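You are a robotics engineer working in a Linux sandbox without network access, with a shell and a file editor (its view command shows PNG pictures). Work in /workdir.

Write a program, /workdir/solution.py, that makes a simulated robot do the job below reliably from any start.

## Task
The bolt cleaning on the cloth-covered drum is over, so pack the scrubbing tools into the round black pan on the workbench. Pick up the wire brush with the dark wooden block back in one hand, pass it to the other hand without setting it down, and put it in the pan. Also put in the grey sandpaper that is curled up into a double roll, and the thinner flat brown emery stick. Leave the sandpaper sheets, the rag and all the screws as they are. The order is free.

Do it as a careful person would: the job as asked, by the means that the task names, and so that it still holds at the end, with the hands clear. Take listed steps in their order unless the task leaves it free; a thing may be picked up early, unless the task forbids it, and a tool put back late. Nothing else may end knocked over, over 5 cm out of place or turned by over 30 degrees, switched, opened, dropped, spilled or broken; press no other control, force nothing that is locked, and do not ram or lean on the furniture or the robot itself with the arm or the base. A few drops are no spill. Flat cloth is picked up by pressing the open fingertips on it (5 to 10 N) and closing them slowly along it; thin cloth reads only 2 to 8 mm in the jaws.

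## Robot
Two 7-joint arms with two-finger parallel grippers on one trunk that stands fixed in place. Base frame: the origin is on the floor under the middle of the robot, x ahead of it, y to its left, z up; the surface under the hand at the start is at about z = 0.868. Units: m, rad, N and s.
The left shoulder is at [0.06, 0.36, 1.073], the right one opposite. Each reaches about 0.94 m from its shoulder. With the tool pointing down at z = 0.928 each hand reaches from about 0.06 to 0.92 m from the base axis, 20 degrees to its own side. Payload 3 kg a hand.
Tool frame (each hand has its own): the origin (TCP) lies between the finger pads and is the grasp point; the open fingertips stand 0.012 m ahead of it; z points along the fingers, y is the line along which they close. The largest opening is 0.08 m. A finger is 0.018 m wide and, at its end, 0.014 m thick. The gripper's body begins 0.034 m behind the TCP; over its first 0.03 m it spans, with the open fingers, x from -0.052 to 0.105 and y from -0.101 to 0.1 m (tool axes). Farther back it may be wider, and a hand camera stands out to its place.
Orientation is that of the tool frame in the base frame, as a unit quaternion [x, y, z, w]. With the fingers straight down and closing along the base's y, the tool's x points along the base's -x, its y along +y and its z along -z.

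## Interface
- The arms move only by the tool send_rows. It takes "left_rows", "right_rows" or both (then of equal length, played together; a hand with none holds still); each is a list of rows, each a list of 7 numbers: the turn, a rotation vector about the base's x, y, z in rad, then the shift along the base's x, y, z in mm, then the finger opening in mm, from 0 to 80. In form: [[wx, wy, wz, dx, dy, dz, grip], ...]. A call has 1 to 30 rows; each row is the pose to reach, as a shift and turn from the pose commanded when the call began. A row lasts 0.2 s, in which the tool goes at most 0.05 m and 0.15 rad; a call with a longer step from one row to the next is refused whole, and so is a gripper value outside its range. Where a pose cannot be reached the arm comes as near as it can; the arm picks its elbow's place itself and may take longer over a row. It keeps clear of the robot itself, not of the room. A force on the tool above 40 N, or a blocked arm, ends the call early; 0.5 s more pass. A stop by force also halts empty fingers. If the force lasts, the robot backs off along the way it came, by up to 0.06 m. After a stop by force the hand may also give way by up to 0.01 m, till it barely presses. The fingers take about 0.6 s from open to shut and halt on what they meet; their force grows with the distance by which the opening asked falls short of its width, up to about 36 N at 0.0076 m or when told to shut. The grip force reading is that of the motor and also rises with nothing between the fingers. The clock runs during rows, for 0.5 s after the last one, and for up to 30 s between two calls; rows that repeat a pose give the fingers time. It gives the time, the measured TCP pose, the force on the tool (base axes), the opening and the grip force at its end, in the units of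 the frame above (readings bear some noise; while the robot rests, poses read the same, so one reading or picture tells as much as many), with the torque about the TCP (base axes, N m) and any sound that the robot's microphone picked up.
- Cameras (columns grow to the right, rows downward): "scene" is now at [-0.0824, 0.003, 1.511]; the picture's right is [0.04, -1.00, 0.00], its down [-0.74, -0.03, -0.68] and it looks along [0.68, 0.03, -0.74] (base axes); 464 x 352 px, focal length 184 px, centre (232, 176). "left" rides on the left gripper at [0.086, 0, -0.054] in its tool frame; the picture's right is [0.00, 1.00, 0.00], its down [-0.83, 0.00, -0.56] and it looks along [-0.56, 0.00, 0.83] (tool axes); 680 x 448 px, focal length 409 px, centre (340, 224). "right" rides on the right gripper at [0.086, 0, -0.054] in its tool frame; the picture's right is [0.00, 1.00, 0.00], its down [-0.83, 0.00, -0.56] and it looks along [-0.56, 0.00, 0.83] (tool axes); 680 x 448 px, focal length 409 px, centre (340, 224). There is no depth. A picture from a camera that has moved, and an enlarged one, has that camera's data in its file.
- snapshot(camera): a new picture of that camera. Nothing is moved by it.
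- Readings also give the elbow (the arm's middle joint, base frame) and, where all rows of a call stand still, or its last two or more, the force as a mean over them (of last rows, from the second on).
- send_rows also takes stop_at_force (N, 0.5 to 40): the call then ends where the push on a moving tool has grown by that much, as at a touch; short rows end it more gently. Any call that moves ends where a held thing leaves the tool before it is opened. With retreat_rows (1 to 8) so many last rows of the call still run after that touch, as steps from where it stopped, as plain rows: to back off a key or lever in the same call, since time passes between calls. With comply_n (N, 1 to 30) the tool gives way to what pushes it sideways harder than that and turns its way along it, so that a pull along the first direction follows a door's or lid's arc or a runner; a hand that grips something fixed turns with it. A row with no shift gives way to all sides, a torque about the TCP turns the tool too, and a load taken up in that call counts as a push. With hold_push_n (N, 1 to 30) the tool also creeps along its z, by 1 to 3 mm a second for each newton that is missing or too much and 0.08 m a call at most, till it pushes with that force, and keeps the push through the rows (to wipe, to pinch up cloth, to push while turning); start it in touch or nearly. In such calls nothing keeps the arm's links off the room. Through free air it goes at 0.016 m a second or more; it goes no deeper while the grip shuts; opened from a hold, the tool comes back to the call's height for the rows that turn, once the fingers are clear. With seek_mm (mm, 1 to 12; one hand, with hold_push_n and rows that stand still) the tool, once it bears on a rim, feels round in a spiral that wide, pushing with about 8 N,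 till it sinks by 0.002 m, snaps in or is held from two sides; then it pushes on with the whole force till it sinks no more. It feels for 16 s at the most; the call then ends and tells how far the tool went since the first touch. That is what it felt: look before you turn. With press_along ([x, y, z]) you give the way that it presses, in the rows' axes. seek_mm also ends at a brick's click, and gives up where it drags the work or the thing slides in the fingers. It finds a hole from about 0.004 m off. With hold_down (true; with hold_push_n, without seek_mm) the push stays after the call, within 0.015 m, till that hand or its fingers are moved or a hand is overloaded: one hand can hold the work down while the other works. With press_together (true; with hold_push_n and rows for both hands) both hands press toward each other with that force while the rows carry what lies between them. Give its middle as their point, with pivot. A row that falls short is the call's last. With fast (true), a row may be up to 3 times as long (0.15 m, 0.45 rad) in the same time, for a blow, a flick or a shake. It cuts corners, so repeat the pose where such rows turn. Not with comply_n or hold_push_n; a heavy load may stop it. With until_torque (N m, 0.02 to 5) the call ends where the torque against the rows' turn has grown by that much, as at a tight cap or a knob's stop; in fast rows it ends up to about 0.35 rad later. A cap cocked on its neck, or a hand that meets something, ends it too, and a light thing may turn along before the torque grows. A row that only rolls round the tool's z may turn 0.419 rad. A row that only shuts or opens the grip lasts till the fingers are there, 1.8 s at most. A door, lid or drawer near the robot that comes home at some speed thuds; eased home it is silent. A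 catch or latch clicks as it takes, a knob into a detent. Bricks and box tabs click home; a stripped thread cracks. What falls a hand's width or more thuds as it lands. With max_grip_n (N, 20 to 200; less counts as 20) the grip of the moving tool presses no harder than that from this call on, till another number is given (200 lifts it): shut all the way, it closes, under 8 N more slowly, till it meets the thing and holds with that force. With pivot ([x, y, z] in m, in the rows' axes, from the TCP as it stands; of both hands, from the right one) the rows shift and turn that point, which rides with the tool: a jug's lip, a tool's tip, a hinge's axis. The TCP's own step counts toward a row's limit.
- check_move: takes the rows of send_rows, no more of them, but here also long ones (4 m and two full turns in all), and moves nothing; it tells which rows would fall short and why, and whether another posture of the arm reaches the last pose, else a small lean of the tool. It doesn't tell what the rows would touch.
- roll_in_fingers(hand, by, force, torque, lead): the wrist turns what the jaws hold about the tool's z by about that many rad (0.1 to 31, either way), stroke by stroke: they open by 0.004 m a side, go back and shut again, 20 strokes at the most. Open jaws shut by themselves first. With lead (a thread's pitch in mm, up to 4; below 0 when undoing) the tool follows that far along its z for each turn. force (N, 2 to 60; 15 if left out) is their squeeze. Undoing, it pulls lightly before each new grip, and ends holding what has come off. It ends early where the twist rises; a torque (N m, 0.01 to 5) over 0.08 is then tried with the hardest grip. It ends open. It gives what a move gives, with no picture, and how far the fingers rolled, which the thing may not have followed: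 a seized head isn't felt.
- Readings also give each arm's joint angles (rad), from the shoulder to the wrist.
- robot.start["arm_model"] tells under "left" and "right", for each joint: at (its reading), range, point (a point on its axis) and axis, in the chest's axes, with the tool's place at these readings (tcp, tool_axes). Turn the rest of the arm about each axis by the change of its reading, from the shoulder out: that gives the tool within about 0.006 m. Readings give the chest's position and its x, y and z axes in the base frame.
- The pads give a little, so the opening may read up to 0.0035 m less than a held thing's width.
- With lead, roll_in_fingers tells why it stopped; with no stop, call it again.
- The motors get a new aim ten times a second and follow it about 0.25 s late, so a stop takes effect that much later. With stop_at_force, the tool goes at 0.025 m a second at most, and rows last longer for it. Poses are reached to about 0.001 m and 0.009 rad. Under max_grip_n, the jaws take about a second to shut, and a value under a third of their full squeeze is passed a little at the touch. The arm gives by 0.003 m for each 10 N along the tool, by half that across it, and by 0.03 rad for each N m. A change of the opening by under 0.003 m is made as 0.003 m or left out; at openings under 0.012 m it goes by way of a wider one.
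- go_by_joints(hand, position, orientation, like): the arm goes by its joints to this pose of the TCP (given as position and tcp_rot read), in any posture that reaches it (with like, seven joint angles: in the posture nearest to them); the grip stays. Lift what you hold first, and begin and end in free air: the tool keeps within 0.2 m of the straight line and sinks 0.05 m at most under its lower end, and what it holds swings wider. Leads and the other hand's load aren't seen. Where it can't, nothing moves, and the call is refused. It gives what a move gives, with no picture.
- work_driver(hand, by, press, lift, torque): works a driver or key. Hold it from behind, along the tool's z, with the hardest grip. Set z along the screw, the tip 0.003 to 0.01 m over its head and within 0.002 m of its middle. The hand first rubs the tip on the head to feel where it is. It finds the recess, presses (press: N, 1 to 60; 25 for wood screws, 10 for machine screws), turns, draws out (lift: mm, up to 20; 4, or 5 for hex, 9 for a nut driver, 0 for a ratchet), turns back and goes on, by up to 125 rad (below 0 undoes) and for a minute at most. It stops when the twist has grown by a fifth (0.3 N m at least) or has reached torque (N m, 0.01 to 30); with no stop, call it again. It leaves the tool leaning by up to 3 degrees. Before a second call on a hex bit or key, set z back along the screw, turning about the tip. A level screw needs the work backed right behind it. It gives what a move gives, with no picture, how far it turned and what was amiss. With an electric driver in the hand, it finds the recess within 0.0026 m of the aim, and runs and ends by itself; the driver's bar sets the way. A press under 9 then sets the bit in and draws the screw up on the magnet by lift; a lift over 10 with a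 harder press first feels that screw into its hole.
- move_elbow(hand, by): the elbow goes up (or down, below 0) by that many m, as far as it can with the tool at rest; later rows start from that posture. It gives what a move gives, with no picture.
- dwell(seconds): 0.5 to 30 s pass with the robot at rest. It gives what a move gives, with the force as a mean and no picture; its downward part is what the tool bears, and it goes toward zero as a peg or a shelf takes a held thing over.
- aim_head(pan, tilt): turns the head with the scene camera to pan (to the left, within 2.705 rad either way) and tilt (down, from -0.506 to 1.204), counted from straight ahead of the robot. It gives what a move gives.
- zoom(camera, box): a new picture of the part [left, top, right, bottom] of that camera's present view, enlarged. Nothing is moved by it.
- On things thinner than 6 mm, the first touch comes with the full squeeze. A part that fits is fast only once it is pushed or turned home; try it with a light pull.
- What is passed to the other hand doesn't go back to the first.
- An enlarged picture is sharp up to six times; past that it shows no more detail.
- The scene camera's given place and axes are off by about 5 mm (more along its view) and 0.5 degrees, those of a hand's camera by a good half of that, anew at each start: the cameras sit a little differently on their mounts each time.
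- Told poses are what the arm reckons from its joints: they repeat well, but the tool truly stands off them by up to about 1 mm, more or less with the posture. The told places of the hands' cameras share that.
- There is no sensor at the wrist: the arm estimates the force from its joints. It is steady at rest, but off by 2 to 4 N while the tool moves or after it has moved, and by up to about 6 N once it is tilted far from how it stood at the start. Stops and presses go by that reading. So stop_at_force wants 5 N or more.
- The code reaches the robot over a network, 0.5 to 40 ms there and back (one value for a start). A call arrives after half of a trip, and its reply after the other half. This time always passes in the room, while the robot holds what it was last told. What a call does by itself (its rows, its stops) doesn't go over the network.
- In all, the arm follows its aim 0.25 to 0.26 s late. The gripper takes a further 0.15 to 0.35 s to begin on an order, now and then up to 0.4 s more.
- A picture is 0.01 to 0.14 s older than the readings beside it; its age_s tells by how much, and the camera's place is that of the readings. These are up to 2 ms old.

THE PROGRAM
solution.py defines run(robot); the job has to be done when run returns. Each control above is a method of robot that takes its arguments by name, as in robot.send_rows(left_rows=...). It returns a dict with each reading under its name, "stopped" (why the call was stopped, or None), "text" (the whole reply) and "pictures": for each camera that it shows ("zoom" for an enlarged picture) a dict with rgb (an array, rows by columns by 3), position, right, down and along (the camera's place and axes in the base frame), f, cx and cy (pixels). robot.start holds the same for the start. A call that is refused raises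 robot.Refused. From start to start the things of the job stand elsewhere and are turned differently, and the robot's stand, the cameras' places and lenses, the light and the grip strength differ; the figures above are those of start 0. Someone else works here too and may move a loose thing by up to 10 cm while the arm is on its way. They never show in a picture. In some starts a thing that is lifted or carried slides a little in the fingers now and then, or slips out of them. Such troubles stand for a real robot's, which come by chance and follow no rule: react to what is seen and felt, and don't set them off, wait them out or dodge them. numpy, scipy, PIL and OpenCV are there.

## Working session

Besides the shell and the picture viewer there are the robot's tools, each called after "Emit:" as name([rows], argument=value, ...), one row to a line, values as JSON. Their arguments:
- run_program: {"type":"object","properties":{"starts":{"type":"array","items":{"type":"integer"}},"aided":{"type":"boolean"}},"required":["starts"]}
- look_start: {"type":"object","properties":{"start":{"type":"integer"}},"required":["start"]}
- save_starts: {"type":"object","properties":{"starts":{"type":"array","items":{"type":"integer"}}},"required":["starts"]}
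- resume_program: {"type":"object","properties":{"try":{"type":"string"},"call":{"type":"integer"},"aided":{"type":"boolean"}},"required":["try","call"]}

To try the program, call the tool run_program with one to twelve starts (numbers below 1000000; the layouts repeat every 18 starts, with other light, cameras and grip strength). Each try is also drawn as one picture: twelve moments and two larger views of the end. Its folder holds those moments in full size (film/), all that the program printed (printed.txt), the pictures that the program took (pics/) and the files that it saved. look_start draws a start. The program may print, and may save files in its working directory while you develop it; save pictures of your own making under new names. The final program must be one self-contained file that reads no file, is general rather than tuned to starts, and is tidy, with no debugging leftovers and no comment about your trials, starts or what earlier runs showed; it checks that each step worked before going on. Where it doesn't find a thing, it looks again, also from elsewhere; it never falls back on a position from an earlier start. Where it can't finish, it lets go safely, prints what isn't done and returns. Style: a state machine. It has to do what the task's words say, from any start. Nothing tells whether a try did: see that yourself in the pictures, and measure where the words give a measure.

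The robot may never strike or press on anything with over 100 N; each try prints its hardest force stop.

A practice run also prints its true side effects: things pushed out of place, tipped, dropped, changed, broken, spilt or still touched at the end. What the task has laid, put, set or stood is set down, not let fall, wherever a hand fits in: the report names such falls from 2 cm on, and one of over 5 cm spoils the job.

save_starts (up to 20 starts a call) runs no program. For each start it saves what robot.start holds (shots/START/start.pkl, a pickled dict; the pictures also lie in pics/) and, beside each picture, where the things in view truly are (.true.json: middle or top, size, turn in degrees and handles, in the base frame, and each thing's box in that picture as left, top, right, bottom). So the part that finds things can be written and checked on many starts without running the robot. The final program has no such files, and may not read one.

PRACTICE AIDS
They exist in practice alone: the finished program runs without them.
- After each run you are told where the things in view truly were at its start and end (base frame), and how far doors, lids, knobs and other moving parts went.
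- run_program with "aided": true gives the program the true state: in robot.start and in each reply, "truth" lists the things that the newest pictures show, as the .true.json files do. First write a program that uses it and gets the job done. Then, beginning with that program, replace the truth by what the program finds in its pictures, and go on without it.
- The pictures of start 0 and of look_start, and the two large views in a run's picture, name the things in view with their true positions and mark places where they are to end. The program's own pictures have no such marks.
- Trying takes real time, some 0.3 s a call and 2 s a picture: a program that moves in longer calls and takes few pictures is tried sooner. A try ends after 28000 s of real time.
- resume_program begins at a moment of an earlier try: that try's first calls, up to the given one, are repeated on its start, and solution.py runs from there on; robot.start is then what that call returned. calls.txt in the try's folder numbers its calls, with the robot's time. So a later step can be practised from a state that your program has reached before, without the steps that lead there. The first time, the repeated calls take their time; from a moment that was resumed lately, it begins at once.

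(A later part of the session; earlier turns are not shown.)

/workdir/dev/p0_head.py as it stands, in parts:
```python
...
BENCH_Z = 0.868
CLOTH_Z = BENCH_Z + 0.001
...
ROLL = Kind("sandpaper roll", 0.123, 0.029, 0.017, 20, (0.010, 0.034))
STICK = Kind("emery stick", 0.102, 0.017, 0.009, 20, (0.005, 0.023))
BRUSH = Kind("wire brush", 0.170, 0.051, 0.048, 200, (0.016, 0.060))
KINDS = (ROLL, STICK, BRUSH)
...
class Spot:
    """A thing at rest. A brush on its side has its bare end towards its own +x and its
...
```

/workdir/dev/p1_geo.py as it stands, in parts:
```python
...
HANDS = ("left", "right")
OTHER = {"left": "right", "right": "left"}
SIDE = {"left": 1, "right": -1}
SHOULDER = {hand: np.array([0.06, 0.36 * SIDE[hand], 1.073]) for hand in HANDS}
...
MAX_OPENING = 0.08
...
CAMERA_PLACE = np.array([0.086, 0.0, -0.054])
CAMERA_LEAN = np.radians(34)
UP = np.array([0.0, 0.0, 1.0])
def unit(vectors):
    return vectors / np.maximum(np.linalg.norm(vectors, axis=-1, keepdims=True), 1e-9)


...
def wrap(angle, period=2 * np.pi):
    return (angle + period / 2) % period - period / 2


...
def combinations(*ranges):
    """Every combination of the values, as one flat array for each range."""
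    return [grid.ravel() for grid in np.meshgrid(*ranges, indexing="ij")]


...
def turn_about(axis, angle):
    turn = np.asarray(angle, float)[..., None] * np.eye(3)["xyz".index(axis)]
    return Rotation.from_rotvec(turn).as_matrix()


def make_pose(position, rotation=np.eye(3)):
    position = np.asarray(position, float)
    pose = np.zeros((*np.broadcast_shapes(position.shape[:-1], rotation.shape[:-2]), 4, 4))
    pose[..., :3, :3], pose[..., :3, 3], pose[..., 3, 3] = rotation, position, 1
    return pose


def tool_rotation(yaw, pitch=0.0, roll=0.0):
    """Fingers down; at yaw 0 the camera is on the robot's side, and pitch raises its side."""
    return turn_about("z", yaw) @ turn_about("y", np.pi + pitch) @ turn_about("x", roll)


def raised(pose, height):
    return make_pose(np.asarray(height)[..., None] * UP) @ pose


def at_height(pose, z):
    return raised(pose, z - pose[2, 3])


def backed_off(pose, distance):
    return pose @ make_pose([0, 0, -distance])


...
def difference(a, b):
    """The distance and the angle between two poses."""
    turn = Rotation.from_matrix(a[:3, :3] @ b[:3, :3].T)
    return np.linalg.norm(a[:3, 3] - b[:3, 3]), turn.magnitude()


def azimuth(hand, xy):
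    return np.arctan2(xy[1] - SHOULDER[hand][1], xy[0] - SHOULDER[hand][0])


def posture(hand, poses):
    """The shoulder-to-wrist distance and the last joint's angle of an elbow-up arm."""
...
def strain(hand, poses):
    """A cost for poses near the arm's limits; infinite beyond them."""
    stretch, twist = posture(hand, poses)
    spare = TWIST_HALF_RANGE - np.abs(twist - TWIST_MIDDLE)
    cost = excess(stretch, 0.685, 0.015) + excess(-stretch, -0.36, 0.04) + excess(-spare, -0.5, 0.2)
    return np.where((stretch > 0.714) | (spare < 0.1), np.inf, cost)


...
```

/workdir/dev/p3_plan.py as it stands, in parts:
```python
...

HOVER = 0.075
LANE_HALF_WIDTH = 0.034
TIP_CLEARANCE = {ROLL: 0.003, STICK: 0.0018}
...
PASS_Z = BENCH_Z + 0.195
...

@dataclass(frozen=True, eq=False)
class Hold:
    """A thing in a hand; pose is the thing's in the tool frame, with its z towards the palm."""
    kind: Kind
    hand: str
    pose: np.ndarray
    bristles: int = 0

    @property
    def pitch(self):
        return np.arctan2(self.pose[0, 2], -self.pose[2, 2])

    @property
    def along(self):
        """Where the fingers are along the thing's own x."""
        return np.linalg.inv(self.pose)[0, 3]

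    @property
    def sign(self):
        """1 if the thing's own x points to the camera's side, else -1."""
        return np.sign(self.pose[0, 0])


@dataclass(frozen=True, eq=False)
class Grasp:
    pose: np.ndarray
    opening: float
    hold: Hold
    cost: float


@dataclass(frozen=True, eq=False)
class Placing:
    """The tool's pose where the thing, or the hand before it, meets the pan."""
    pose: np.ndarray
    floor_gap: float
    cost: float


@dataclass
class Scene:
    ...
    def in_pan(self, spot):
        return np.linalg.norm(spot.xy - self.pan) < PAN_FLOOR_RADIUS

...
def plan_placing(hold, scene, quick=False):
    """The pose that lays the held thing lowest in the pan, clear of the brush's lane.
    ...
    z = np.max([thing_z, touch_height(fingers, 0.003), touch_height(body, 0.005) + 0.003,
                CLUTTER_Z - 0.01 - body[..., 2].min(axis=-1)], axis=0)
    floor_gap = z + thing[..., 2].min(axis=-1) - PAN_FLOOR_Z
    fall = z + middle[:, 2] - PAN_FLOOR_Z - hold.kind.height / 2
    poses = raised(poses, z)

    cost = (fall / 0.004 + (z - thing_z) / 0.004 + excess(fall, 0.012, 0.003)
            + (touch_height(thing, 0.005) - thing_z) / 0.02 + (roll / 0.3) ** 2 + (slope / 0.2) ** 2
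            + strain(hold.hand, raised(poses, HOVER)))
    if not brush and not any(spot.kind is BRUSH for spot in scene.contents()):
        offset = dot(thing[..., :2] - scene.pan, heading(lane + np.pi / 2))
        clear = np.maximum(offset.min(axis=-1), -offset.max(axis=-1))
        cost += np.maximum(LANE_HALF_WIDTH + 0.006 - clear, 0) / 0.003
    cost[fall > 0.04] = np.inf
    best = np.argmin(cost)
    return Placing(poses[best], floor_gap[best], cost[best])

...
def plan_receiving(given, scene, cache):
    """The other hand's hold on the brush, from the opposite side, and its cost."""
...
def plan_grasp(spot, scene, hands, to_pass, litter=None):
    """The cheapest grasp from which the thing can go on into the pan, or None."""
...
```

```bash
cd /workdir; python3 - <<'E'
import re
s=open('dev/p3_plan.py').read()
s=s.replace("HOVER = 0.075\n","TRAVEL_Z = BENCH_Z + 0.115\n").replace("raised(poses, HOVER)","at_height(poses, TRAVEL_Z)")
s+='''@dataclass(frozen=True, eq=False)
class Meeting:
    """Where the brush is passed: the hands lie level and face each other, cameras towards the robot."""
    middle: np.ndarray
    yaw: np.ndarray

    def brush(self, hold, swing):
        rotation = (turn_about("z", self.yaw) @ turn_about("x", -SIDE[hold.hand] * swing)
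                    @ turn_about("z", np.pi * (hold.sign > 0)))
        return make_pose(self.middle, rotation)

    def passing(self, hold):
        return self.brush(hold, np.pi / 2) @ np.linalg.inv(hold.pose)

    def showing(self, hold):
        """The holder's pose that turns the brush's side towards the watching hand."""
        return self.brush(hold, 0) @ np.linalg.inv(hold.pose)

    def watching(self, hand):
        rotation = turn_about("z", self.yaw) @ turn_about("x", -SIDE[hand] * np.pi / 2) @ tool_rotation(0.0)
        return make_pose(self.middle, rotation) @ make_pose([0.05, 0, -0.19])


def plan_meeting(given, taken, wanted_xy):
    """The meeting nearest to wanted_xy that suits both arms, or None."""
    dx, dy, yaw = combinations(np.arange(-0.3, 0.01, 0.02), np.arange(-0.2, 0.21, 0.025),
                               np.radians(np.arange(-30, 31, 10)))
    middles = np.column_stack([wanted_xy[0] + dx, wanted_xy[1] + dy, np.full(len(dx), PASS_Z)])
    meetings = Meeting(middles, yaw)
    cost = (dx ** 2 + dy ** 2) / 0.05 ** 2 + (yaw / 0.3) ** 2
    for hold in (given, taken):
        for poses in (meetings.passing(hold), meetings.showing(hold), meetings.watching(hold.hand)):
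            cost += strain(hold.hand, poses)
    best = np.argmin(cost)
    return Meeting(middles[best], yaw[best]) if np.isfinite(cost[best]) else None


def plan_view(hand, target, distance, yaw):
    """A pose whose camera looks down on target from about that distance and tool yaw, or None."""
    turn, pitch, scale = combinations(np.radians(np.arange(-180, 180, 15)),
                                      np.radians([30, 22, 14, 5, -5, -15]), [1, 0.85, 1.2])
    rotation = tool_rotation(yaw + turn, pitch)
    lean = CAMERA_LEAN - 0.08
    to_target = CAMERA_PLACE + (distance * scale)[:, None] * np.array([-np.sin(lean), 0, np.cos(lean)])
    poses = make_pose(target - np.einsum("nij,nj->ni", rotation, to_target), rotation)
    cost = strain(hand, poses) + (turn / 0.7) ** 2 + ((lean - pitch) / 0.25) ** 2 + ((scale - 1) / 0.15) ** 2
    cost[poses[:, 2, 3] < TRAVEL_Z] = np.inf
    best = np.argmin(cost)
    return poses[best] if np.isfinite(cost[best]) else None


'''
open('dev/p3_plan.py','w').write(s)
s=open('dev/p1_geo.py').read()
s=s.replace("z - pose[2, 3]","z - pose[..., 2, 3]")
open('dev/p1_geo.py','w').write(s)
E
cat > dev/p4_arms.py <<'E'
# ---------------------------------------------------------------- the arms

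FAST, CAREFUL, CREEP = 0.045, 0.025, 0.002
TURN_PER_ROW = 0.13
ROWS_PER_CALL = 30


class Trouble(Exception):
    """A step did not go as planned."""


class Slipped(Trouble):
    """The held thing is no longer between the fingers."""


def swing_and_yaw(hand, pose):
    """A tool's lean from straight down, and its yaw, unwrapped within the last joint's range."""
    z = pose[:3, 2]
    swing = unit(np.cross(-UP, z)) * np.arccos(np.clip(-z[2], -1, 1))
    x = Rotation.from_rotvec(-swing).apply(pose[:3, 0])
    expected = azimuth(hand, pose[:2, 3]) + SIDE[hand] * posture(hand, pose)[1]
    return swing, expected + wrap(np.arctan2(-x[1], -x[0]) - expected)


def steps_between(hand, start, end, stride):
    (swing0, yaw0), (swing1, yaw1) = swing_and_yaw(hand, start), swing_and_yaw(hand, end)
    shift = end[:3, 3] - start[:3, 3]
    turn = np.linalg.norm(swing1 - swing0) + abs(yaw1 - yaw0)
    count = int(np.ceil(max(np.linalg.norm(shift) / stride, turn / TURN_PER_ROW, 1e-3)))
    part = np.arange(1, count + 1) / count
    swings = Rotation.from_rotvec(swing0 + part[:, None] * (swing1 - swing0)).as_matrix()
    return list(make_pose(start[:3, 3] + part[:, None] * shift,
                          swings @ tool_rotation(yaw0 + part * (yaw1 - yaw0))))


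class Arms:
    """Moves the hands to absolute poses and watches what they hold."""

    def __init__(self, robot):
        self.robot = robot
        self.reading = robot.start
        self.aim = {hand: self.pose(hand) for hand in HANDS}
        self.opening = dict.fromkeys(HANDS, MAX_OPENING)
        self.holds = {}

    def pose(self, hand):
        rotation = Rotation.from_quat(self.reading[f"{hand}_tcp_rot"]).as_matrix()
        return make_pose(self.reading[f"{hand}_position"], rotation)

    def gap(self, hand):
        return self.reading[f"{hand}_finger_gap"]

    def grips(self, hand, kind):
        return kind.held_gap[0] < self.gap(hand) < kind.held_gap[1] and self.reading[f"{hand}_grip_force"] > 4

    def _row(self, hand, pose):
        aim = self.aim[hand]
        turn = Rotation.from_matrix(pose[:3, :3] @ aim[:3, :3].T).as_rotvec()
        return [float(value) for value in (*turn, *(pose[:3, 3] - aim[:3, 3]) * 1000, self.opening[hand] * 1000)]

    def _send(self, steps, **options):
        rows = {f"{hand}_rows": [self._row(hand, pose) for pose in poses] for hand, poses in steps.items()}
        self.reading = self.robot.send_rows(**rows, **options)
        stopped = self.reading["stopped"]
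        for hand, poses in steps.items():
            reached = self.pose(hand)
            distance, angle = difference(reached, poses[-1])
            if stopped or distance > 0.005 or angle > 0.03:
                self.aim[hand] = reached
            else:
                self.aim[hand] = make_pose(0.7 * poses[-1][:3, 3] + 0.3 * reached[:3, 3], poses[-1][:3, :3])
        for hand, hold in self.holds.items():
            if not self.grips(hand, hold.kind):
                raise Slipped(f"the {hold.kind.name} left the {hand} hand")
        return stopped

    def _follow(self, routes, stride, **options):
        steps = {hand: [pose for start, end in zip([self.aim[hand], *route], route)
                        for pose in steps_between(hand, start, end, stride)] for hand, route in routes.items()}
        count = max(len(poses) for poses in steps.values())
        for first in range(0, count, ROWS_PER_CALL):
            indices = range(first, min(first + ROWS_PER_CALL, count))
            stopped = self._send({hand: [poses[min(i, len(poses) - 1)] for i in indices]
                                  for hand, poses in steps.items()}, **options)
            if stopped:
                return stopped
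        return None

    def move(self, routes, stride=None, tolerance=0.008):
        """Take each hand of routes through its poses; raises Trouble if one does not get there."""
        stride = stride or (CAREFUL if self.holds else FAST)
        stopped = self._follow(routes, stride)
        if stopped:
            raise Trouble(stopped)
        for hand, route in routes.items():
            distance, angle = difference(self.pose(hand), route[-1])
            if distance > tolerance or angle > 10 * tolerance:
                raise Trouble(f"the {hand} hand fell short by {distance:.3f} m and {angle:.2f} rad")

    def feel(self, hand, pose, force=5, stride=CREEP):
        """Go towards pose until something is touched; tells whether it was."""
        return bool(self._follow({hand: [pose]}, stride, stop_at_force=force))

    def route_over(self, hand, *poses):
        """A route through the poses that crosses above everything on the drum and the bench."""
        ends = (self.aim[hand], *poses)
        lifted = [at_height(pose, max(pose[2, 3], TRAVEL_Z)) for pose in ends]
        return (lifted if self.aim[hand][2, 3] < TRAVEL_Z - 0.005 else lifted[1:]) + (
            [poses[-1]] if poses[-1][2, 3] < TRAVEL_Z - 1e-6 else [])

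    def set_opening(self, hand, opening, **options):
        self.opening[hand] = min(opening, MAX_OPENING)
        self._send({hand: [self.aim[hand]]}, **options)

    def shut(self, hand, kind):
        """Shut the fingers; tells whether the thing is between them."""
        self.set_opening(hand, 0, max_grip_n=kind.squeeze)
        self._send({hand: [self.aim[hand]] * 2})
        return self.grips(hand, kind)

    def release(self, hand, opening):
        self.holds.pop(hand, None)
        self.set_opening(hand, opening)


E
cat > dev/p5_job.py <<'E'
# ---------------------------------------------------------------- the job

MAX_TROUBLES = 14
MAX_CORRECTIONS = 5
SEARCH_AREA = [(x, y) for x in (0.70, 0.45, 0.92) for y in (-0.10, -0.35, 0.18)]


class State(Enum):
    SURVEY = auto()
    CHOOSE = auto()
    APPROACH = auto()
    GRASP = auto()
    PASS = auto()
    CARRY = auto()
    SET_DOWN = auto()
    INSPECT = auto()
    RECOVER = auto()
    FINISH = auto()
    END = auto()


def parking_pose(hand):
    return make_pose([0.42, 0.50 * SIDE[hand], BENCH_Z + 0.27], tool_rotation(0.0))


def tool_yaw(hand, pose):
    return swing_and_yaw(hand, pose)[1]


class Job:
    def __init__(self, robot):
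        self.robot = robot
        self.arms = Arms(robot)
        self.eyes = Eyes(robot, self.arms)
        self.scene = Scene(None, {})
        self.kind = None
        self.grasp = None
        self.placing = None
        self.receiver = None
        self.crossing = None
        self.troubles = 0

    def run(self):
        handlers = {
            State.SURVEY: self.survey, State.CHOOSE: self.choose, State.APPROACH: self.approach,
            State.GRASP: self.take, State.PASS: self.pass_over, State.CARRY: self.carry,
            State.SET_DOWN: self.set_down, State.INSPECT: self.inspect, State.RECOVER: self.recover,
            State.FINISH: self.finish,
        }
        state = State.SURVEY
        while state is not State.END:
            self.trace(state)
            try:
                state = handlers[state]()
            except (Trouble, self.robot.Refused) as trouble:
                print(f"{state.name.lower()}: {trouble}")
                self.troubles += 1
                state = State.RECOVER if self.troubles < MAX_TROUBLES else State.END

    def trace(self, state):
        pass

    @property
    def hold(self):
        return next(iter(self.arms.holds.values()))

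    def left_to_do(self):
        return [kind for kind in KINDS
                if kind not in self.scene.spots or not self.scene.in_pan(self.scene.spots[kind])
                or (kind is BRUSH and self.receiver is None)]

    def go(self, hand, *poses, tolerance=0.008):
        """Move one hand over the things, the other one out of its way first."""
        other, parked = OTHER[hand], parking_pose(OTHER[hand])
        if difference(self.arms.aim[other], parked)[0] > 0.02:
            self.arms.move({other: self.arms.route_over(other, parked)}, tolerance=0.05)
        self.arms.move({hand: self.arms.route_over(hand, *poses)}, tolerance=tolerance)

    def look(self, hand):
        """Update the scene from the hand's camera; returns what was seen."""
        pan, spots = self.eyes.look(hand, self.scene)
        if pan is not None:
            self.scene.pan = pan
        self.scene.spots.update(spots)
        return set(spots) | ({"pan"} if pan is not None else set())

    def look_at(self, xy, distance, hand=None, yaw=None):
        hands = [hand] if hand else sorted(HANDS, key=lambda h: np.linalg.norm(xy - SHOULDER[h][:2]))
        for hand in hands:
            start_yaw = tool_yaw(hand, self.arms.aim[hand]) if yaw is None else yaw
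            pose = plan_view(hand, np.array([*xy, CLOTH_Z]), distance, start_yaw)
            if pose is not None:
                self.arms.opening[hand] = 0 if hand in self.arms.holds else MAX_OPENING
                self.go(hand, pose, tolerance=0.05)
                return self.look(hand)
        return set()

    def search(self, wanted, near=None):
        """Look around until the wanted thing is seen; tells whether it was."""
        places = [np.array(xy) for xy in SEARCH_AREA]
        if near is not None:
            places = [near] + sorted(places, key=lambda xy: np.linalg.norm(xy - near))
        return any(wanted in self.look_at(xy, 0.34) for xy in places)

    def survey(self):
        for hand in HANDS:
            self.look(hand)
        if self.scene.pan is None and not self.search("pan"):
            return State.FINISH
        for kind in KINDS:
            if kind not in self.scene.spots:
                self.search(kind)
        if BRUSH in self.scene.spots:
            self.crossing = 0.6 * self.scene.spots[BRUSH].xy + 0.4 * self.scene.pan
        return State.CHOOSE

    def plan_for(self, kind, hands=HANDS):
        passed = kind is BRUSH and self.receiver is not None
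        return plan_grasp(self.scene.spots[kind], self.scene, [self.receiver] if passed else hands,
                          kind is BRUSH and not passed)

    def choose(self):
        for kind in self.left_to_do():
            if kind in self.scene.spots or self.search(kind):
                self.kind, self.grasp = kind, self.plan_for(kind)
                if self.grasp is not None:
                    return State.APPROACH
        return State.FINISH

    def approach(self):
        """Come down to the thing in stages, looking again at each."""
        kind, hand = self.kind, self.grasp.hold.hand
        spot = self.scene.spots[kind]
        if kind not in self.look_at(spot.xy, 0.26, hand, tool_yaw(hand, self.grasp.pose)):
            del self.scene.spots[kind]
            self.search(kind, spot.xy)
            raise Trouble(f"the {kind.name} is not where it was seen")
        self.grasp = self.plan_for(kind)
        for _ in range(MAX_CORRECTIONS):
            if self.grasp is None:
                raise Trouble(f"no grasp for the {kind.name}")
            hand, before = self.grasp.hold.hand, self.scene.spots[kind]
            self.arms.opening[hand] = self.grasp.opening
            self.go(hand, raised(self.grasp.pose, 0.06))
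            if kind not in self.look(hand):
                raise Trouble(f"the {kind.name} is not under the hand")
            now = self.scene.spots[kind]
            turn = wrap(now.yaw - before.yaw, np.pi)
            if np.linalg.norm(now.xy - before.xy) < 0.008 and abs(turn) < 0.1:
                moved = replace(before, xy=now.xy, yaw=before.yaw + turn)
                self.grasp = replace(self.grasp, pose=moved.pose @ np.linalg.inv(before.pose) @ self.grasp.pose)
                return State.GRASP
            self.grasp = self.plan_for(kind)
        raise Trouble(f"the {kind.name} does not stay in place")

    def take(self):
        kind, hold, pose = self.kind, self.grasp.hold, self.grasp.pose
        hand = hold.hand
        self.arms.move({hand: [raised(pose, 0.045)]})
        if self.arms.feel(hand, raised(pose, 0.004), force=8, stride=0.005):
            raise Trouble(f"the hand met something above the {kind.name}")
        self.arms.feel(hand, pose)
        if not self.arms.shut(hand, kind):
            raise Trouble(f"the fingers missed the {kind.name}")
        self.arms.holds[hand] = hold
        self.last_seen = self.scene.spots.pop(kind).xy
        self.arms.move({hand: [at_height(pose, TRAVEL_Z)]}, tolerance=0.02)
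        return State.PASS if kind is BRUSH and self.receiver is None else State.CARRY

    def pass_over(self):
        given = self.hold
        giver, receiver = given.hand, OTHER[given.hand]
        taken = plan_receiving(given, self.scene, {})[0]
        meeting = taken and plan_meeting(given, taken, self.crossing)
        if meeting is None:
            raise Trouble("no way to pass the brush")
        self.arms.opening[receiver] = MAX_OPENING
        self.arms.move({giver: [meeting.showing(given)], receiver: [meeting.watching(receiver)]})
        given = self.arms.holds[giver] = self.eyes.measure_hold(given)
        taken = plan_receiving(given, self.scene, {})[0] or taken
        pose = meeting.passing(taken)
        self.arms.move({giver: [meeting.passing(given)], receiver: [backed_off(pose, 0.10)]})
        self.arms.move({receiver: [backed_off(pose, 0.04)]})
        if self.arms.feel(receiver, pose, force=8, stride=0.005):
            raise Trouble("the receiving hand met something")
        if not self.arms.shut(receiver, BRUSH):
            raise Trouble("the receiving hand missed the brush")
        self.arms.holds[receiver] = taken
        self.arms.release(giver, MAX_OPENING)
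        self.receiver = receiver
        self.arms.move({giver: [backed_off(self.arms.aim[giver], 0.07), meeting.watching(giver)]}, tolerance=0.03)
        self.arms.move({receiver: [meeting.showing(taken)]})
        self.arms.holds[receiver] = self.eyes.measure_hold(taken)
        return State.CARRY

    def carry(self):
        """Bring the thing over its place in the pan, until a look from there shows the pan unmoved."""
        hold = self.hold
        for _ in range(MAX_CORRECTIONS):
            self.placing, before = plan_placing(hold, self.scene), self.scene.pan
            if not np.isfinite(self.placing.cost):
                raise Trouble(f"the pan is out of the {hold.hand} hand's reach")
            self.go(hold.hand, at_height(self.placing.pose, TRAVEL_Z + 0.01), tolerance=0.015)
            if "pan" not in self.look(hold.hand):
                if "pan" not in self.look_at(before, 0.34, hold.hand):
                    raise Trouble("the pan is not where it was seen")
            elif np.linalg.norm(self.scene.pan - before) < 0.008:
                self.placing = replace(self.placing, pose=make_pose([*(self.scene.pan - before), 0]) @ self.placing.pose)
                return State.SET_DOWN
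        raise Trouble("the pan does not stay in place")

    def set_down(self):
        hold, pose = self.hold, self.placing.pose
        self.arms.move({hold.hand: [at_height(pose, TRAVEL_Z), raised(pose, 0.06)]}, tolerance=0.015)
        if not self.arms.feel(hold.hand, raised(pose, 0.008), force=6, stride=0.005):
            self.arms.feel(hold.hand, raised(pose, -self.placing.floor_gap - 0.002))
        above = self.arms.pose(hold.hand)[2, 3] - pose[2, 3] + self.placing.floor_gap
        if above > 0.016:
            raise Trouble(f"the {hold.kind.name} was stopped {above:.3f} m above the pan's floor")
        self.arms.release(hold.hand, self.arms.gap(hold.hand) + 0.014)
        self.arms.move({hold.hand: [at_height(pose, TRAVEL_Z)]}, stride=CAREFUL, tolerance=0.02)
        self.hand = hold.hand
        return State.INSPECT

    def inspect(self):
        self.look_at(self.scene.pan, 0.28, self.hand)
        return State.CHOOSE

    def recover(self):
        for hand, hold in list(self.arms.holds.items()):
            if not self.arms.grips(hand, hold.kind):
                del self.arms.holds[hand]
                self.arms.set_opening(hand, MAX_OPENING)
                if not self.arms.holds:
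                    self.search(hold.kind, self.arms.pose(hand)[:2, 3])
        if self.arms.holds:
            return State.PASS if self.kind is BRUSH and self.receiver is None else State.CARRY
        for hand in HANDS:
            if self.arms.opening[hand] == 0:
                self.arms.set_opening(hand, 0.04)
        return State.CHOOSE

    def finish(self):
        for hand in HANDS:
            self.arms.move({hand: self.arms.route_over(hand, parking_pose(hand))}, tolerance=0.1)
        print("not done:", [kind.name for kind in self.left_to_do()])
        return State.END


def run(robot):
    Job(robot).run()
E
cat > dev/hook_log.py <<'E'


# ================= development hooks
import pickle as _pk, builtins as _bi, json as _js, traceback as _tb
_LOG=open('log.txt','w')
def log(*a): _bi.print(*a,file=_LOG,flush=True)
def print(*a): log('PRINT',*a); _bi.print(*a)
NAMES={ROLL:'curled sandpaper roll',STICK:'rolled emery stick',BRUSH:'wire brush','pan':'black drain pan'}
class Spy:
    def __init__(s,r):
        s.r=r; s.start=r.start; s.Refused=r.Refused; s.truth={}; s.n=0; s.calls=0; s.job=None; s.state=None; s.seen=set(); s.note(r.start)
    def note(s,rep):
        s.seen=set()
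        for t in rep.get('truth',[]):
            if t['name'] in NAMES.values():
                s.seen.add(t['name']); o=s.truth.get(t['name']); s.truth[t['name']]=t
                held=[h for h in (s.job.arms.holds.values() if s.job else []) if NAMES[h.kind]==t['name']]
                if held and 'left_position' in rep:
                    h=held[-1]; P=make_pose(rep[h.hand+'_position'],Rotation.from_quat(rep[h.hand+'_tcp_rot']).as_matrix())
                    e=P[:3,:3].T@(np.array(t['centre'])-P[:3,3])-h.pose[:3,3]
                    log('      inhand',h.hand,np.round(e*1000),'tilt',t['tilt'])
                elif not held and o and (np.linalg.norm(np.subtract(o['centre'],t['centre']))>0.003 or abs(wrap(o['yaw']-t['yaw'],360))>3):
                    log('   MOVED',t['name'],o['centre'],o['yaw'],'->',t['centre'],t['yaw'],'tilt',t['tilt'])
    def send_rows(s,**k):
        s.calls+=1; r=s.r.send_rows(**k)
        for h in HANDS:
            if h+'_rows' in k:
                log(f"  #{s.calls} t{r['time']:.1f} {h[0]} n{len(k[h+'_rows'])}",r[h+'_position'],'q',np.round(r[h+'_joint angles'],1).tolist(),'F',r[h+'_ft_force'],'gap',r[h+'_finger_gap'],r[h+'_grip_force'],('STOP '+r['stopped'][:150]) if r['stopped'] else '')
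        extra=[l for l in r['text'].split('\n') if not l.startswith(('left_','right_','time','chest','head pan','left joints','right joints','stopped'))]
        if extra: log('      TEXT',extra)
        s.note(r); return r
    def __getattr__(s,name):
        f=getattr(s.r,name)
        def g(**k):
            s.calls+=1; r=f(**k); s.note(r)
            if name in('snapshot','zoom'):
                pic=dict(list(r['pictures'].values())[0]); s.n+=1; a=s.job.arms
                fn=f"v{s.n:02d}_{s.state.name}_{k['camera'][0]}"; cv2.imwrite(fn+'.png',pic.pop('rgb')[...,::-1]); log(f'  #{s.calls} PIC',fn)
                _pk.dump(dict(pic=pic,hand=k['camera'],truth={n:dict(t,fresh=n in s.seen) for n,t in s.truth.items()},all=r.get('truth'),reading={x:y for x,y in a.reading.items() if x not in('pictures','truth','arm_model','text')},
                    holds={h:(o.kind.name,o.pose,o.bristles) for h,o in a.holds.items()},kind=s.job.kind and s.job.kind.name),open(fn+'.pkl','wb'))
            return r
        return g
class DevJob(Job):
    def trace(s,state):
        s.robot.state=state; log('STATE',state.name,s.kind and s.kind.name)
        if state is State.GRASP:
            g=s.grasp; log('   grasp',g.hold.hand,np.round(g.pose[:3,3],4),'along %.0f pitch %.0f sign %d open %.0f cost %.1f'%(g.hold.along*1000,np.degrees(g.hold.pitch),g.hold.sign,g.opening*1000,g.cost))
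        if state is State.SET_DOWN:
            p=s.placing; log('   placing',np.round(p.pose[:3,3],4),'roll %.0f gap %.0f cost %.1f'%(np.degrees(np.arcsin(p.pose[2,1])),p.floor_gap*1000,p.cost))
def run(robot):
    spy=Spy(robot); job=DevJob(spy); spy.job=job
    try: job.run()
    except Exception: log(_tb.format_exc()); raise
    for n,t in spy.truth.items(): log('END',n,t['centre'],t['yaw'],t['tilt'],t['foot_top_z'])
E
cat > dev/hook_truth.py <<'E'
class Eyes:
    def __init__(s,robot,arms): s.r=robot; s.arms=arms
    def look(s,hand,scene):
        s.r.snapshot(camera=hand); T=s.r.truth; seen=s.r.seen
        pan=np.array(T[NAMES['pan']]['centre'][:2]) if NAMES['pan'] in seen else None
        out={}
        for k in KINDS:
            if NAMES[k] in seen and k not in [h.kind for h in s.arms.holds.values()]:
                t=T[NAMES[k]]
                out[k]=Spot(k,np.array(t['centre'][:2]),np.radians(t['yaw']),CLOTH_Z,0 if k is not BRUSH or not 60<t['tilt']<120 else -1 if s.r.job.receiver is None else 1)
        return pan,out
    def measure_hold(s,hold):
        s.r.snapshot(camera=OTHER[hold.hand]); return hold
E
cat > build.sh <<'E'
#!/bin/bash
cd /workdir/dev
case $1 in
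 truth) cat p0_head.py p1_geo.py p3_plan.py p4_arms.py p5_job.py hook_log.py hook_truth.py;;
 dev) cat p0_head.py p1_geo.py p2_vision.py p3_plan.py p4_arms.py p5_job.py hook_log.py ${2:+$2};;
 final) cat p0_head.py p1_geo.py p2_vision.py p3_plan.py p4_arms.py p5_job.py;;
esac > ../solution.py
python3 -m py_compile ../solution.py
E
chmod +x build.sh; ./build.sh truth
```

```text
(no output)
```

Emit:
run_program(starts=[12,3], aided=true)

```text
start 12: the program ran to its end; ended at 133 s after 77 calls; force stops 0; side effects: none; picture: runs/004_start12/film.png
truly, at the start (base frame, m): wire brush middle [0.748, -0.229, 0.893], turned 5.0 degrees; black drain pan middle [0.877, 0.064, 0.901], turned 127.0 degrees; curled sandpaper roll middle [0.537, -0.131, 0.877], turned -140.0 degrees; rolled emery stick middle [0.732, -0.119, 0.874], turned 178.0 degrees; orange fine sandpaper middle [0.576, -0.301, 0.872], its own corners [[0.621, -0.332, 0.869], [0.607, -0.249, 0.869], [0.544, -0.251, 0.888], [0.572, -0.383, 0.872]], 100% lying open; grey polishing rag middle [0.635, -0.284, 0.881], its own corners [[0.65, -0.342, 0.871], [0.691, -0.266, 0.875], [0.585, -0.266, 0.873], [0.605, -0.323, 0.878]], 99% lying open; printed cover cloth middle [0.591, -0.317, 0.87], its own corners [[0.818, -0.522, 0.868], [0.818, -0.118, 0.869], [0.348, -0.134, 0.825], [0.402, -0.553, 0.834]], 95% lying open; hex bolt middle [0.549, -0.362, 0.872], turned 38.0 degrees; flange bolt middle [0.591, -0.238, 0.874], turned 165.0 degrees; threaded rod middle [0.617, -0.3, 0.871], turned 21.0 degrees; long bolt middle [0.54, -0.369, 0.872], turned -150.0 degrees; hex bolt middle [0.526, -0.375, 0.873], turned -175.0 degrees; cast alloy bracket middle [0.631, -0.24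, 0.878], turned 147.0 degrees; pan head screw middle [0.559, -0.385, 0.872], turned 44.0 degrees; pan head screw middle [0.537, -0.397, 0.875], turned 98.0 degrees; flange bolt middle [0.507, -0.392, 0.873], turned -96.0 degrees
truly, at the end (base frame, m): wire brush middle [0.88, 0.071, 0.9], turned -13.0 degrees; black drain pan middle [0.879, 0.063, 0.901], turned 128.0 degrees; curled sandpaper roll middle [0.868, 0.019, 0.88], turned 167.0 degrees; rolled emery stick middle [0.894, 0.106, 0.877], turned 166.0 degrees; pan head screw middle [0.427, -0.452, 0.875], turned -34.0 degrees; pan head screw middle [0.466, -0.445, 0.878], turned 102.0 degrees; pan head screw middle [0.454, -0.471, 0.872], turned -69.0 degrees; long bolt middle [0.417, -0.455, 0.873], turned 30.0 degrees; long bolt middle [0.457, -0.461, 0.873], turned 88.0 degrees; pan head screw middle [0.423, -0.443, 0.872], turned -32.0 degrees; flange bolt middle [0.44, -0.429, 0.876], turned 126.0 degrees; flange bolt middle [0.458, -0.448, 0.873], turned -135.0 degrees; flange bolt middle [0.418, -0.435, 0.873], turned -9.0 degrees; flange bolt middle [0.445, -0.432, 0.874], turned 159.0 degrees; pan head screw middle [0.481, -0.46, 0.872], turned -155.0 degrees; pan head screw middle [0.488, -0.432, 0.88], turned 87.0 degrees
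not done: []

start 3: the program ran to its end; ended at 129 s after 75 calls; force stops 0; side effects: none; picture: runs/004_start3/film.png
truly, at the start (base frame, m): wire brush middle [0.872, -0.07, 0.893], turned 48.0 degrees; black drain pan middle [0.706, 0.23, 0.901], turned 22.0 degrees; curled sandpaper roll middle [0.68, -0.156, 0.877], turned 26.0 degrees; rolled emery stick middle [0.785, -0.001, 0.874], turned -138.0 degrees; fairing screw middle [0.581, -0.223, 0.875], turned 136.0 degrees; nylon chain guide middle [0.537, 0.359, 0.877], turned -148.0 degrees; grease tin lid middle [0.452, 0.298, 0.889], turned 132.0 degrees; fairing screw middle [0.62, -0.238, 0.876], turned 132.0 degrees; grease tin middle [0.452, 0.298, 0.878], turned 132.0 degrees; alloy brake lever middle [0.554, 0.502, 0.874], turned 140.0 degrees; polish tin lid middle [0.379, 0.401, 0.889], turned 132.0 degrees; polish tin middle [0.379, 0.401, 0.878], turned 132.0 degrees; brake pad pin middle [0.691, -0.373, 0.872], turned -160.0 degrees; flange bolt middle [0.764, -0.185, 0.874], turned -152.0 degrees; round engine cover middle [0.67, 0.552, 0.877], turned 152.0 degrees; fairing screw middle [0.719, -0.387, 0.875], turned 131.0 degrees
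truly, at the end (base frame, m): wire brush middle [0.708, 0.239, 0.901], turned -12.0 degrees; black drain pan middle [0.707, 0.229, 0.901], turned 22.0 degrees; curled sandpaper roll middle [0.696, 0.183, 0.88], turned 169.0 degrees; rolled emery stick middle [0.718, 0.281, 0.877], turned 172.0 degrees; steel wash pan middle [0.34, 0.547, 0.898], turned 132.0 degrees; polish tin lid middle [0.379, 0.401, 0.889], turned 132.0 degrees; polish tin middle [0.379, 0.401, 0.878], turned 132.0 degrees; alloy brake lever middle [0.554, 0.502, 0.874], turned 140.0 degrees; nylon chain guide middle [0.537, 0.359, 0.877], turned -148.0 degrees; grease tin lid middle [0.452, 0.298, 0.889], turned 132.0 degrees; grease tin middle [0.452, 0.298, 0.878], turned 132.0 degrees; kitchen scale middle [0.5, 0.728, 0.877], turned 132.0 degrees; round engine cover middle [0.67, 0.552, 0.877], turned 152.0 degrees; brake pad pin middle [0.691, -0.373, 0.872], turned -160.0 degrees; fairing screw middle [0.72, -0.439, 0.874], turned -98.0 degrees; fairing screw middle [0.582, -0.222, 0.875], turned 136.0 degrees
not done: []
```

```bash
cd /workdir; ls runs; cut -c1-170 runs/004_start12/log.txt | grep -v '^      inhand' | head -120; grep -h 'inhand' runs/004_start12/log.txt | tr '\n' ';' | tr -s ' '
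```

```text
002_start0
003_start0
004_start12
004_start3
STATE SURVEY None
  #1 PIC v01_SURVEY_l
  #2 PIC v02_SURVEY_r
STATE CHOOSE None
STATE APPROACH sandpaper roll
  #3 t2.5 r n6 [0.4202, -0.5002, 1.1383] q [-0.1, -0.6, -0.2, 2.4, -0.1, 1.3, -0.3] F [0.4, 1.7, -0.4] gap 0.0801 0.0 
  #4 t7.6 l n23 [0.4987, -0.163, 1.0395] q [0.7, 0.5, 0.4, 1.5, -0.7, 1.4, -1.2] F [-2.4, 0.7, -1.8] gap 0.0801 0.1 
  #5 PIC v03_APPROACH_l
  #6 t9.3 l n3 [0.5372, -0.131, 0.9469] q [0.6, 0.6, 0.4, 1.6, -0.7, 1.1, -1.2] F [-0.6, -0.4, -0.5] gap 0.0451 0.1 
  #7 PIC v04_APPROACH_l
STATE GRASP sandpaper roll
   grasp left [ 0.537  -0.131   0.8865] along 0 pitch 22 sign -1 open 45 cost 11.0
  #8 t10.2 l n1 [0.5371, -0.1311, 0.9307] q [0.6, 0.6, 0.4, 1.6, -0.7, 1.1, -1.2] F [-0.9, 0.1, -0.4] gap 0.0451 0.1 
  #9 t12.5 l n9 [0.5362, -0.1313, 0.8897] q [0.6, 0.7, 0.3, 1.6, -0.7, 1.0, -1.1] F [-1.5, -0.4, -0.5] gap 0.0451 0.0 
  #10 t13.4 l n2 [0.5363, -0.1313, 0.8867] q [0.6, 0.7, 0.3, 1.6, -0.7, 1.0, -1.1] F [-2.0, -0.1, -0.9] gap 0.0451 0.1 
  #11 t15.9 l n1 [0.5372, -0.131, 0.8868] q [0.6, 0.7, 0.3, 1.6, -0.7, 1.0, -1.1] F [-2.1, -0.5, -1.5] gap 0.022 19.6 
  #12 t16.9 l n2 [0.5372, -0.131, 0.8868] q [0.6, 0.7, 0.3, 1.6, -0.7, 1.0, -1.1] F [-2.1, -0.5, -1.5] gap 0.022 18.9 
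  #13 t18.2 l n4 [0.537, -0.1306, 0.9831] q [0.6, 0.5, 0.4, 1.6, -0.6, 1.2, -1.2] F [-0.4, -0.5, -2.2] gap 0.022 19.1 
STATE CARRY sandpaper roll
  #14 t22.2 l n15 [0.8671, 0.0199, 0.993] q [0.0, 1.1, 0.7, 1.0, -0.5, 0.7, -2.9] F [-0.3, -1.2, -0.5] gap 0.022 19.3 
  #15 PIC v05_CARRY_l
STATE SET_DOWN sandpaper roll
   placing [0.8666 0.0195 0.9022] roll 14 gap 2 cost 8.5
  #16 t23.2 l n2 [0.866, 0.0194, 0.9628] q [0.0, 1.1, 0.7, 1.0, -0.5, 0.7, -2.9] F [-0.5, 0.3, 0.6] gap 0.022 19.2 
  #17 t25.9 l n11 [0.8663, 0.0193, 0.9098] q [0.0, 1.2, 0.6, 1.0, -0.5, 0.6, -2.9] F [0.2, -0.1, 0.8] gap 0.022 19.0 
  #18 t27.7 l n6 [0.8669, 0.0194, 0.899] q [0.0, 1.2, 0.6, 1.0, -0.5, 0.6, -2.9] F [0.3, -0.5, 0.7] gap 0.022 19.3 
  #19 t28.8 l n1 [0.867, 0.0195, 0.898] q [0.0, 1.2, 0.6, 1.0, -0.5, 0.6, -2.9] F [0.2, -0.7, -0.3] gap 0.036 0.1 
   MOVED curled sandpaper roll [0.868, 0.017, 0.89] 162.0 -> [0.867, 0.019, 0.881] 167.0 tilt 0
  #20 t30.1 l n4 [0.8665, 0.0193, 0.9833] q [0.0, 1.1, 0.7, 1.0, -0.5, 0.7, -2.9] F [-0.4, -1.2, -0.2] gap 0.036 0.1 
STATE INSPECT sandpaper roll
  #21 t31.8 l n3 [0.8282, 0.0781, 1.0591] q [-0.1, 0.7, 0.6, 1.3, -0.6, 0.7, -2.8] F [-0.5, -0.7, -0.3] gap 0.0798 0.0 
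  #22 PIC v06_INSPECT_l
STATE CHOOSE sandpaper roll
STATE APPROACH emery stick
  #23 t33.9 l n5 [0.6886, -0.0933, 1.0393] q [0.1, 0.6, 0.6, 1.6, -0.7, 0.6, -2.6] F [0.5, -0.1, -0.1] gap 0.0798 0.1 
  #24 PIC v07_APPROACH_l
  #25 t36.5 l n3 [0.7321, -0.1195, 0.9448] q [0.3, 0.9, 0.6, 1.2, -0.7, 0.8, -2.7] F [-0.5, -0.1, -0.5] gap 0.0546 0.0 
  #26 PIC v08_APPROACH_l
STATE GRASP emery stick
   grasp left [ 0.732  -0.119   0.8853] along -0 pitch 22 sign -1 open 45 cost 11.8
  #27 t37.3 l n1 [0.7319, -0.1199, 0.9307] q [0.3, 1.0, 0.6, 1.2, -0.7, 0.8, -2.7] F [-0.9, -1.0, -0.8] gap 0.0451 0.1 
  #28 t39.6 l n9 [0.7316, -0.1193, 0.889] q [0.3, 1.0, 0.5, 1.2, -0.7, 0.7, -2.7] F [-0.9, 0.3, 0.2] gap 0.0451 0.1 
  #29 t40.6 l n2 [0.7314, -0.1193, 0.885] q [0.3, 1.0, 0.5, 1.2, -0.7, 0.7, -2.7] F [-1.5, -0.9, 0.1] gap 0.0448 0.0 
  #30 t43.3 l n1 [0.7325, -0.1186, 0.8848] q [0.3, 1.0, 0.5, 1.2, -0.7, 0.7, -2.7] F [-0.3, -0.5, -0.3] gap 0.0105 20.7 
   MOVED rolled emery stick [0.732, -0.119, 0.874] 179.0 -> [0.731, -0.117, 0.878] 150.0 tilt 65
  #31 t44.2 l n2 [0.7326, -0.1186, 0.8848] q [0.3, 1.0, 0.5, 1.2, -0.7, 0.7, -2.7] F [-0.3, -0.5, -0.2] gap 0.0105 20.2 
  #32 t45.6 l n4 [0.7322, -0.1194, 0.9836] q [0.2, 0.9, 0.6, 1.2, -0.6, 0.8, -2.7] F [-0.3, -0.3, -0.1] gap 0.0105 20.3 
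STATE CARRY emery stick
  #33 t48.8 l n12 [0.8913, 0.1066, 0.9932] q [0.1, 1.0, 0.4, 1.0, -0.8, 0.8, -2.7] F [-0.8, -0.7, -0.9] gap 0.0105 20.2 
  #34 PIC v09_CARRY_l
STATE SET_DOWN emery stick
   placing [0.892  0.1064 0.9022] roll -14 gap 6 cost 7.8
  #35 t49.8 l n2 [0.8919, 0.107, 0.9628] q [0.1, 1.0, 0.3, 1.0, -0.8, 0.8, -2.7] F [-0.7, 0.3, 0.3] gap 0.0105 20.1 
  #36 t52.6 l n11 [0.8923, 0.1063, 0.9102] q [0.2, 1.1, 0.3, 1.0, -0.8, 0.7, -2.7] F [-1.3, -0.6, 0.1] gap 0.0105 20.2 
  #37 t54.7 l n8 [0.8925, 0.1063, 0.8968] q [0.2, 1.1, 0.3, 0.9, -0.8, 0.7, -2.7] F [-0.9, -1.4, 2.8] gap 0.0105 19.3 
  #38 t56.3 l n1 [0.8923, 0.1062, 0.8965] q [0.2, 1.1, 0.3, 0.9, -0.8, 0.7, -2.7] F [-0.7, -1.9, -0.7] gap 0.0245 0.0 
   MOVED rolled emery stick [0.893, 0.109, 0.89] 165.0 -> [0.893, 0.107, 0.877] 166.0 tilt 11
  #39 t57.6 l n4 [0.8916, 0.1069, 0.9813] q [0.1, 1.0, 0.3, 1.0, -0.8, 0.8, -2.7] F [-0.8, -0.7, -1.5] gap 0.0245 0.0 
STATE INSPECT emery stick
  #40 t59.2 l n3 [0.8286, 0.0788, 1.0581] q [-0.0, 0.7, 0.6, 1.3, -0.6, 0.7, -2.8] F [-0.6, -0.3, -1.1] gap 0.0798 0.0 
  #41 PIC v10_INSPECT_l
STATE CHOOSE emery stick
STATE APPROACH wire brush
  #42 t66.1 l n30 [0.4327, 0.4863, 1.1352] q [-0.7, -0.6, 0.3, 2.4, 0.2, 1.2, -0.6] F [-1.8, -0.2, 0.1] gap 0.0798 0.1 
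  #43 t66.8 l n1 [0.4204, 0.4999, 1.1377] q [-0.8, -0.6, 0.3, 2.4, 0.2, 1.3, -0.5] F [-2.0, -0.2, 0.4] gap 0.0798 0.1 
  #44 t73.2 r n29 [0.6976, -0.2334, 1.0394] q [0.5, 0.2, -0.3, 2.1, -0.0, 0.3, -3.0] F [-0.7, 0.4, -0.7] gap 0.0801 0.2 
  #45 PIC v11_APPROACH_r
  #46 t75.2 r n6 [0.7483, -0.2287, 0.9662] q [0.4, 0.6, -0.2, 1.5, 0.1, 1.1, -3.1] F [0.0, -0.8, -0.8] gap 0.0749 0.1 
  #47 PIC v12_APPROACH_r
STATE GRASP wire brush
   grasp right [ 0.748 -0.229  0.906] along 0 pitch -0 sign 1 open 75 cost 3.8
  #48 t76.0 r n1 [0.7484, -0.2286, 0.951] q [0.4, 0.6, -0.2, 1.5, 0.1, 1.0, -3.1] F [-0.1, 0.4, 0.4] gap 0.0749 0.1 
  #49 t78.3 r n9 [0.7481, -0.2298, 0.9092] q [0.3, 0.6, -0.2, 1.6, 0.1, 0.9, -3.1] F [-0.5, 0.9, 0.4] gap 0.0749 0.2 
  #50 t79.3 r n2 [0.748, -0.2291, 0.9059] q [0.3, 0.7, -0.2, 1.6, 0.1, 0.9, -3.1] F [0.3, 0.7, 1.3] gap 0.0749 0.2 
  #51 t81.1 r n1 [0.748, -0.2289, 0.9061] q [0.3, 0.7, -0.2, 1.6, 0.1, 0.9, -3.1] F [0.4, 0.9, 1.4] gap 0.0518 41.8 
  #52 t82.0 r n2 [0.748, -0.2289, 0.9061] q [0.3, 0.7, -0.2, 1.6, 0.1, 0.9, -3.1] F [0.4, 0.8, 1.2] gap 0.0518 41.9 
  #53 t83.4 r n4 [0.7477, -0.2286, 0.9826] q [0.4, 0.6, -0.2, 1.5, 0.1, 1.1, -3.1] F [0.3, -0.3, -3.2] gap 0.0518 42.0 
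STATE PASS wire brush
  #54 t88.6 l n23 [0.528, 0.1498, 1.0627] q [-0.2, -0.1, 0.3, 2.6, 1.9, 1.3, -1.0] F [-1.0, 0.3, 1.0] gap 0.0798 0.0 
  #54 t88.6 r n23 [0.6397, -0.0118, 1.0759] q [1.0, 0.5, -0.6, 1.5, 0.3, 1.3, 0.0] F [-0.3, 0.0, -1.5] gap 0.0514 42.5 
  #55 PIC v13_PASS_l
  #56 t91.8 l n13 [0.6683, 0.1157, 1.0626] q [-0.2, 0.4, 0.3, 2.0, 1.6, 1.4, -0.8] F [-0.6, 0.3, 0.8] gap 0.0798 0.1 
  #56 t91.8 r n13 [0.6439, -0.0242, 1.0636] q [0.4, 0.6, -0.2, 1.6, 1.6, 1.8, -0.7] F [1.1, 0.8, -2.6] gap 0.0514 41.1 
  #57 t93.0 l n3 [0.6742, 0.0559, 1.0626] q [-0.1, 0.5, 0.4, 1.9, 1.7, 1.2, -0.8] F [-0.7, 0.8, 0.8] gap 0.0798 0.1 
  #58 t95.3 l n9 [0.6781, 0.0156, 1.0632] q [-0.1, 0.5, 0.4, 1.8, 1.7, 1.2, -0.8] F [-0.7, 1.8, 0.8] gap 0.0798 0.1 
  #59 t97.5 l n1 [0.6779, 0.0159, 1.0623] q [-0.1, 0.5, 0.4, 1.8, 1.7, 1.2, -0.8] F [-0.3, 1.1, 0.9] gap 0.0514 42.1 
  #60 t98.4 l n2 [0.6779, 0.0159, 1.0623] q [-0.1, 0.5, 0.4, 1.8, 1.7, 1.2, -0.8] F [-0.3, 1.0, 0.8] gap 0.0514 41.9 
  #61 t100.0 r n1 [0.6442, -0.0242, 1.0642] q [0.4, 0.6, -0.2, 1.6, 1.6, 1.8, -0.7] F [1.0, 0.3, -1.7] gap 0.0794 0.0 
  #62 t102.1 r n8 [0.6573, -0.2078, 1.0631] q [0.1, 0.6, -0.3, 1.6, 1.4, 2.1, -0.7] F [1.6, 2.1, -1.5] gap 0.0794 0.1 
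  #63 t105.4 l n14 [0.6822, 0.0036, 1.0768] q [0.5, 0.8, 0.0, 0.9, 0.2, 1.7, 0.8] F [-1.9, 0.9, -0.9] gap 0.0514 42.1 
  #64 PIC v14_PASS_r
STATE CARRY wire brush
  #65 t109.2 r n16 [0.4203, -0.5002, 1.1377] q [0.1, -0.6, -0.4, 2.4, -0.2, 1.3, -0.2] F [-0.1, 0.3, -0.5] gap 0.0794 0.0 
  #66 t115.9 l n30 [0.8203, 0.0723, 1.0007] q [0.1, 0.9, 0.4, 1.0, -0.4, 1.1, -2.5] F [-0.7, 0.0, -1.4] gap 0.0514 41.1 
  #67 t117.0 l n3 [0.8341, 0.0798, 0.9935] q [0.1, 0.9, 0.4, 1.0, -0.4, 1.0, -2.8] F [-1.5, -0.2, -2.2] gap 0.0514 41.8 
  #68 PIC v15_CARRY_l
STATE SET_DOWN wire brush
   placing [0.8345 0.08   0.9099] roll 0 gap 1 cost 1.2
  #69 t118.2 l n2 [0.8342, 0.0801, 0.9695] q [0.1, 0.9, 0.4, 1.0, -0.5, 1.0, -2.8] F [-1.1, 0.2, -0.7] gap 0.0514 41.4 
  #70 t120.9 l n11 [0.8343, 0.0807, 0.9181] q [0.1, 1.0, 0.4, 1.1, -0.5, 0.9, -2.8] F [0.1, -1.9, -0.6] gap 0.0514 41.0 
  #71 t122.7 l n6 [0.8344, 0.0797, 0.9118] q [0.1, 1.0, 0.4, 1.1, -0.5, 0.9, -2.8] F [-0.8, -0.6, 1.2] gap 0.0514 41.1 STOP stopped in row 6 (left hand): the force on the
  #72 t123.8 l n1 [0.8344, 0.0797, 0.9118] q [0.1, 1.0, 0.4, 1.1, -0.5, 0.9, -2.8] F [-0.7, -0.9, 1.1] gap 0.0655 0.2 
  #73 t125.0 l n3 [0.8345, 0.0799, 0.9831] q [0.1, 0.9, 0.4, 1.0, -0.5, 1.0, -2.8] F [-1.9, -0.1, -0.9] gap 0.0655 0.2 
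STATE INSPECT wire brush
  #74 t126.1 l n3 [0.8279, 0.0756, 1.0582] q [0.0, 0.7, 0.4, 1.3, -0.5, 0.7, -2.7] F [-1.1, -0.4, 0.2] gap 0.0801 0.0 
  #75 PIC v16_INSPECT_l
STATE CHOOSE wire brush
STATE FINISH wire brush
  #76 t132.7 l n30 [0.4204, 0.5007, 1.1384] q [-0.6, -0.6, 0.2, 2.4, 0.1, 1.3, -0.5] F [-0.3, -0.6, 0.4] gap 0.0801 0.0 
  #77 t133.4 r n1 [0.42, -0.4997, 1.1379] q [0.1, -0.6, -0.4, 2.4, -0.2, 1.3, -0.2] F [0.9, 0.6, 0.5] gap 0.0794 0.1 
PRINT not done: []
END wire brush [0.88, 0.071, 0.9] -13.0 92 [0.875, 0.925]
END black drain pan [0.879, 0.063, 0.901] 128.0 0 [0.868, 0.934]
END curled sandpaper roll [0.868, 0.019, 0.88] 167.0 0 [0.872, 0.889]
END rolled emery stick [0.894, 0.106, 0.877] 166.0 0 [0.872, 0.881]
 inhand left [1. 0. 1.] tilt 0; inhand left [ 0. -1. 0.] tilt 16; inhand left [ 0. -0. 0.] tilt 16; inhand left [ 0. -0. 0.] tilt 16; inhand left [ 0. -0. 1.] tilt 16; inhand left [-0. -1. -5.] tilt 65; inhand left [-0. -0. -5.] tilt 52; inhand left [ 0. -1. -5.] tilt 51; inhand left [-0. -1. -5.] tilt 52; inhand left [ 1. -1. -5.] tilt 51; inhand right [ 0. -1. 1.] tilt 86; inhand right [ 0. -1. 1.] tilt 87; inhand right [ 0. -1. 0.] tilt 177; inhand right [ 0. -1. 0.] tilt 176; inhand right [ 1. -1. 0.] tilt 176; inhand right [ 0. -1. 1.] tilt 177; inhand right [ 0. -0. 1.] tilt 177; inhand left [ 1. -1. -1.] tilt 177; inhand left [ 1. -1. -0.] tilt 177; inhand left [ 1. -1. -0.] tilt 93; inhand left [ 1. -1. -0.] tilt 93; inhand left [ 2. -1. -1.] tilt 88; inhand left [ 2. -2. -0.] tilt 93; inhand left [ 2. -1. -0.] tilt 93; inhand left [ 2. -1. -0.] tilt 93; inhand left [ 2. -2. -1.] tilt 92;
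```

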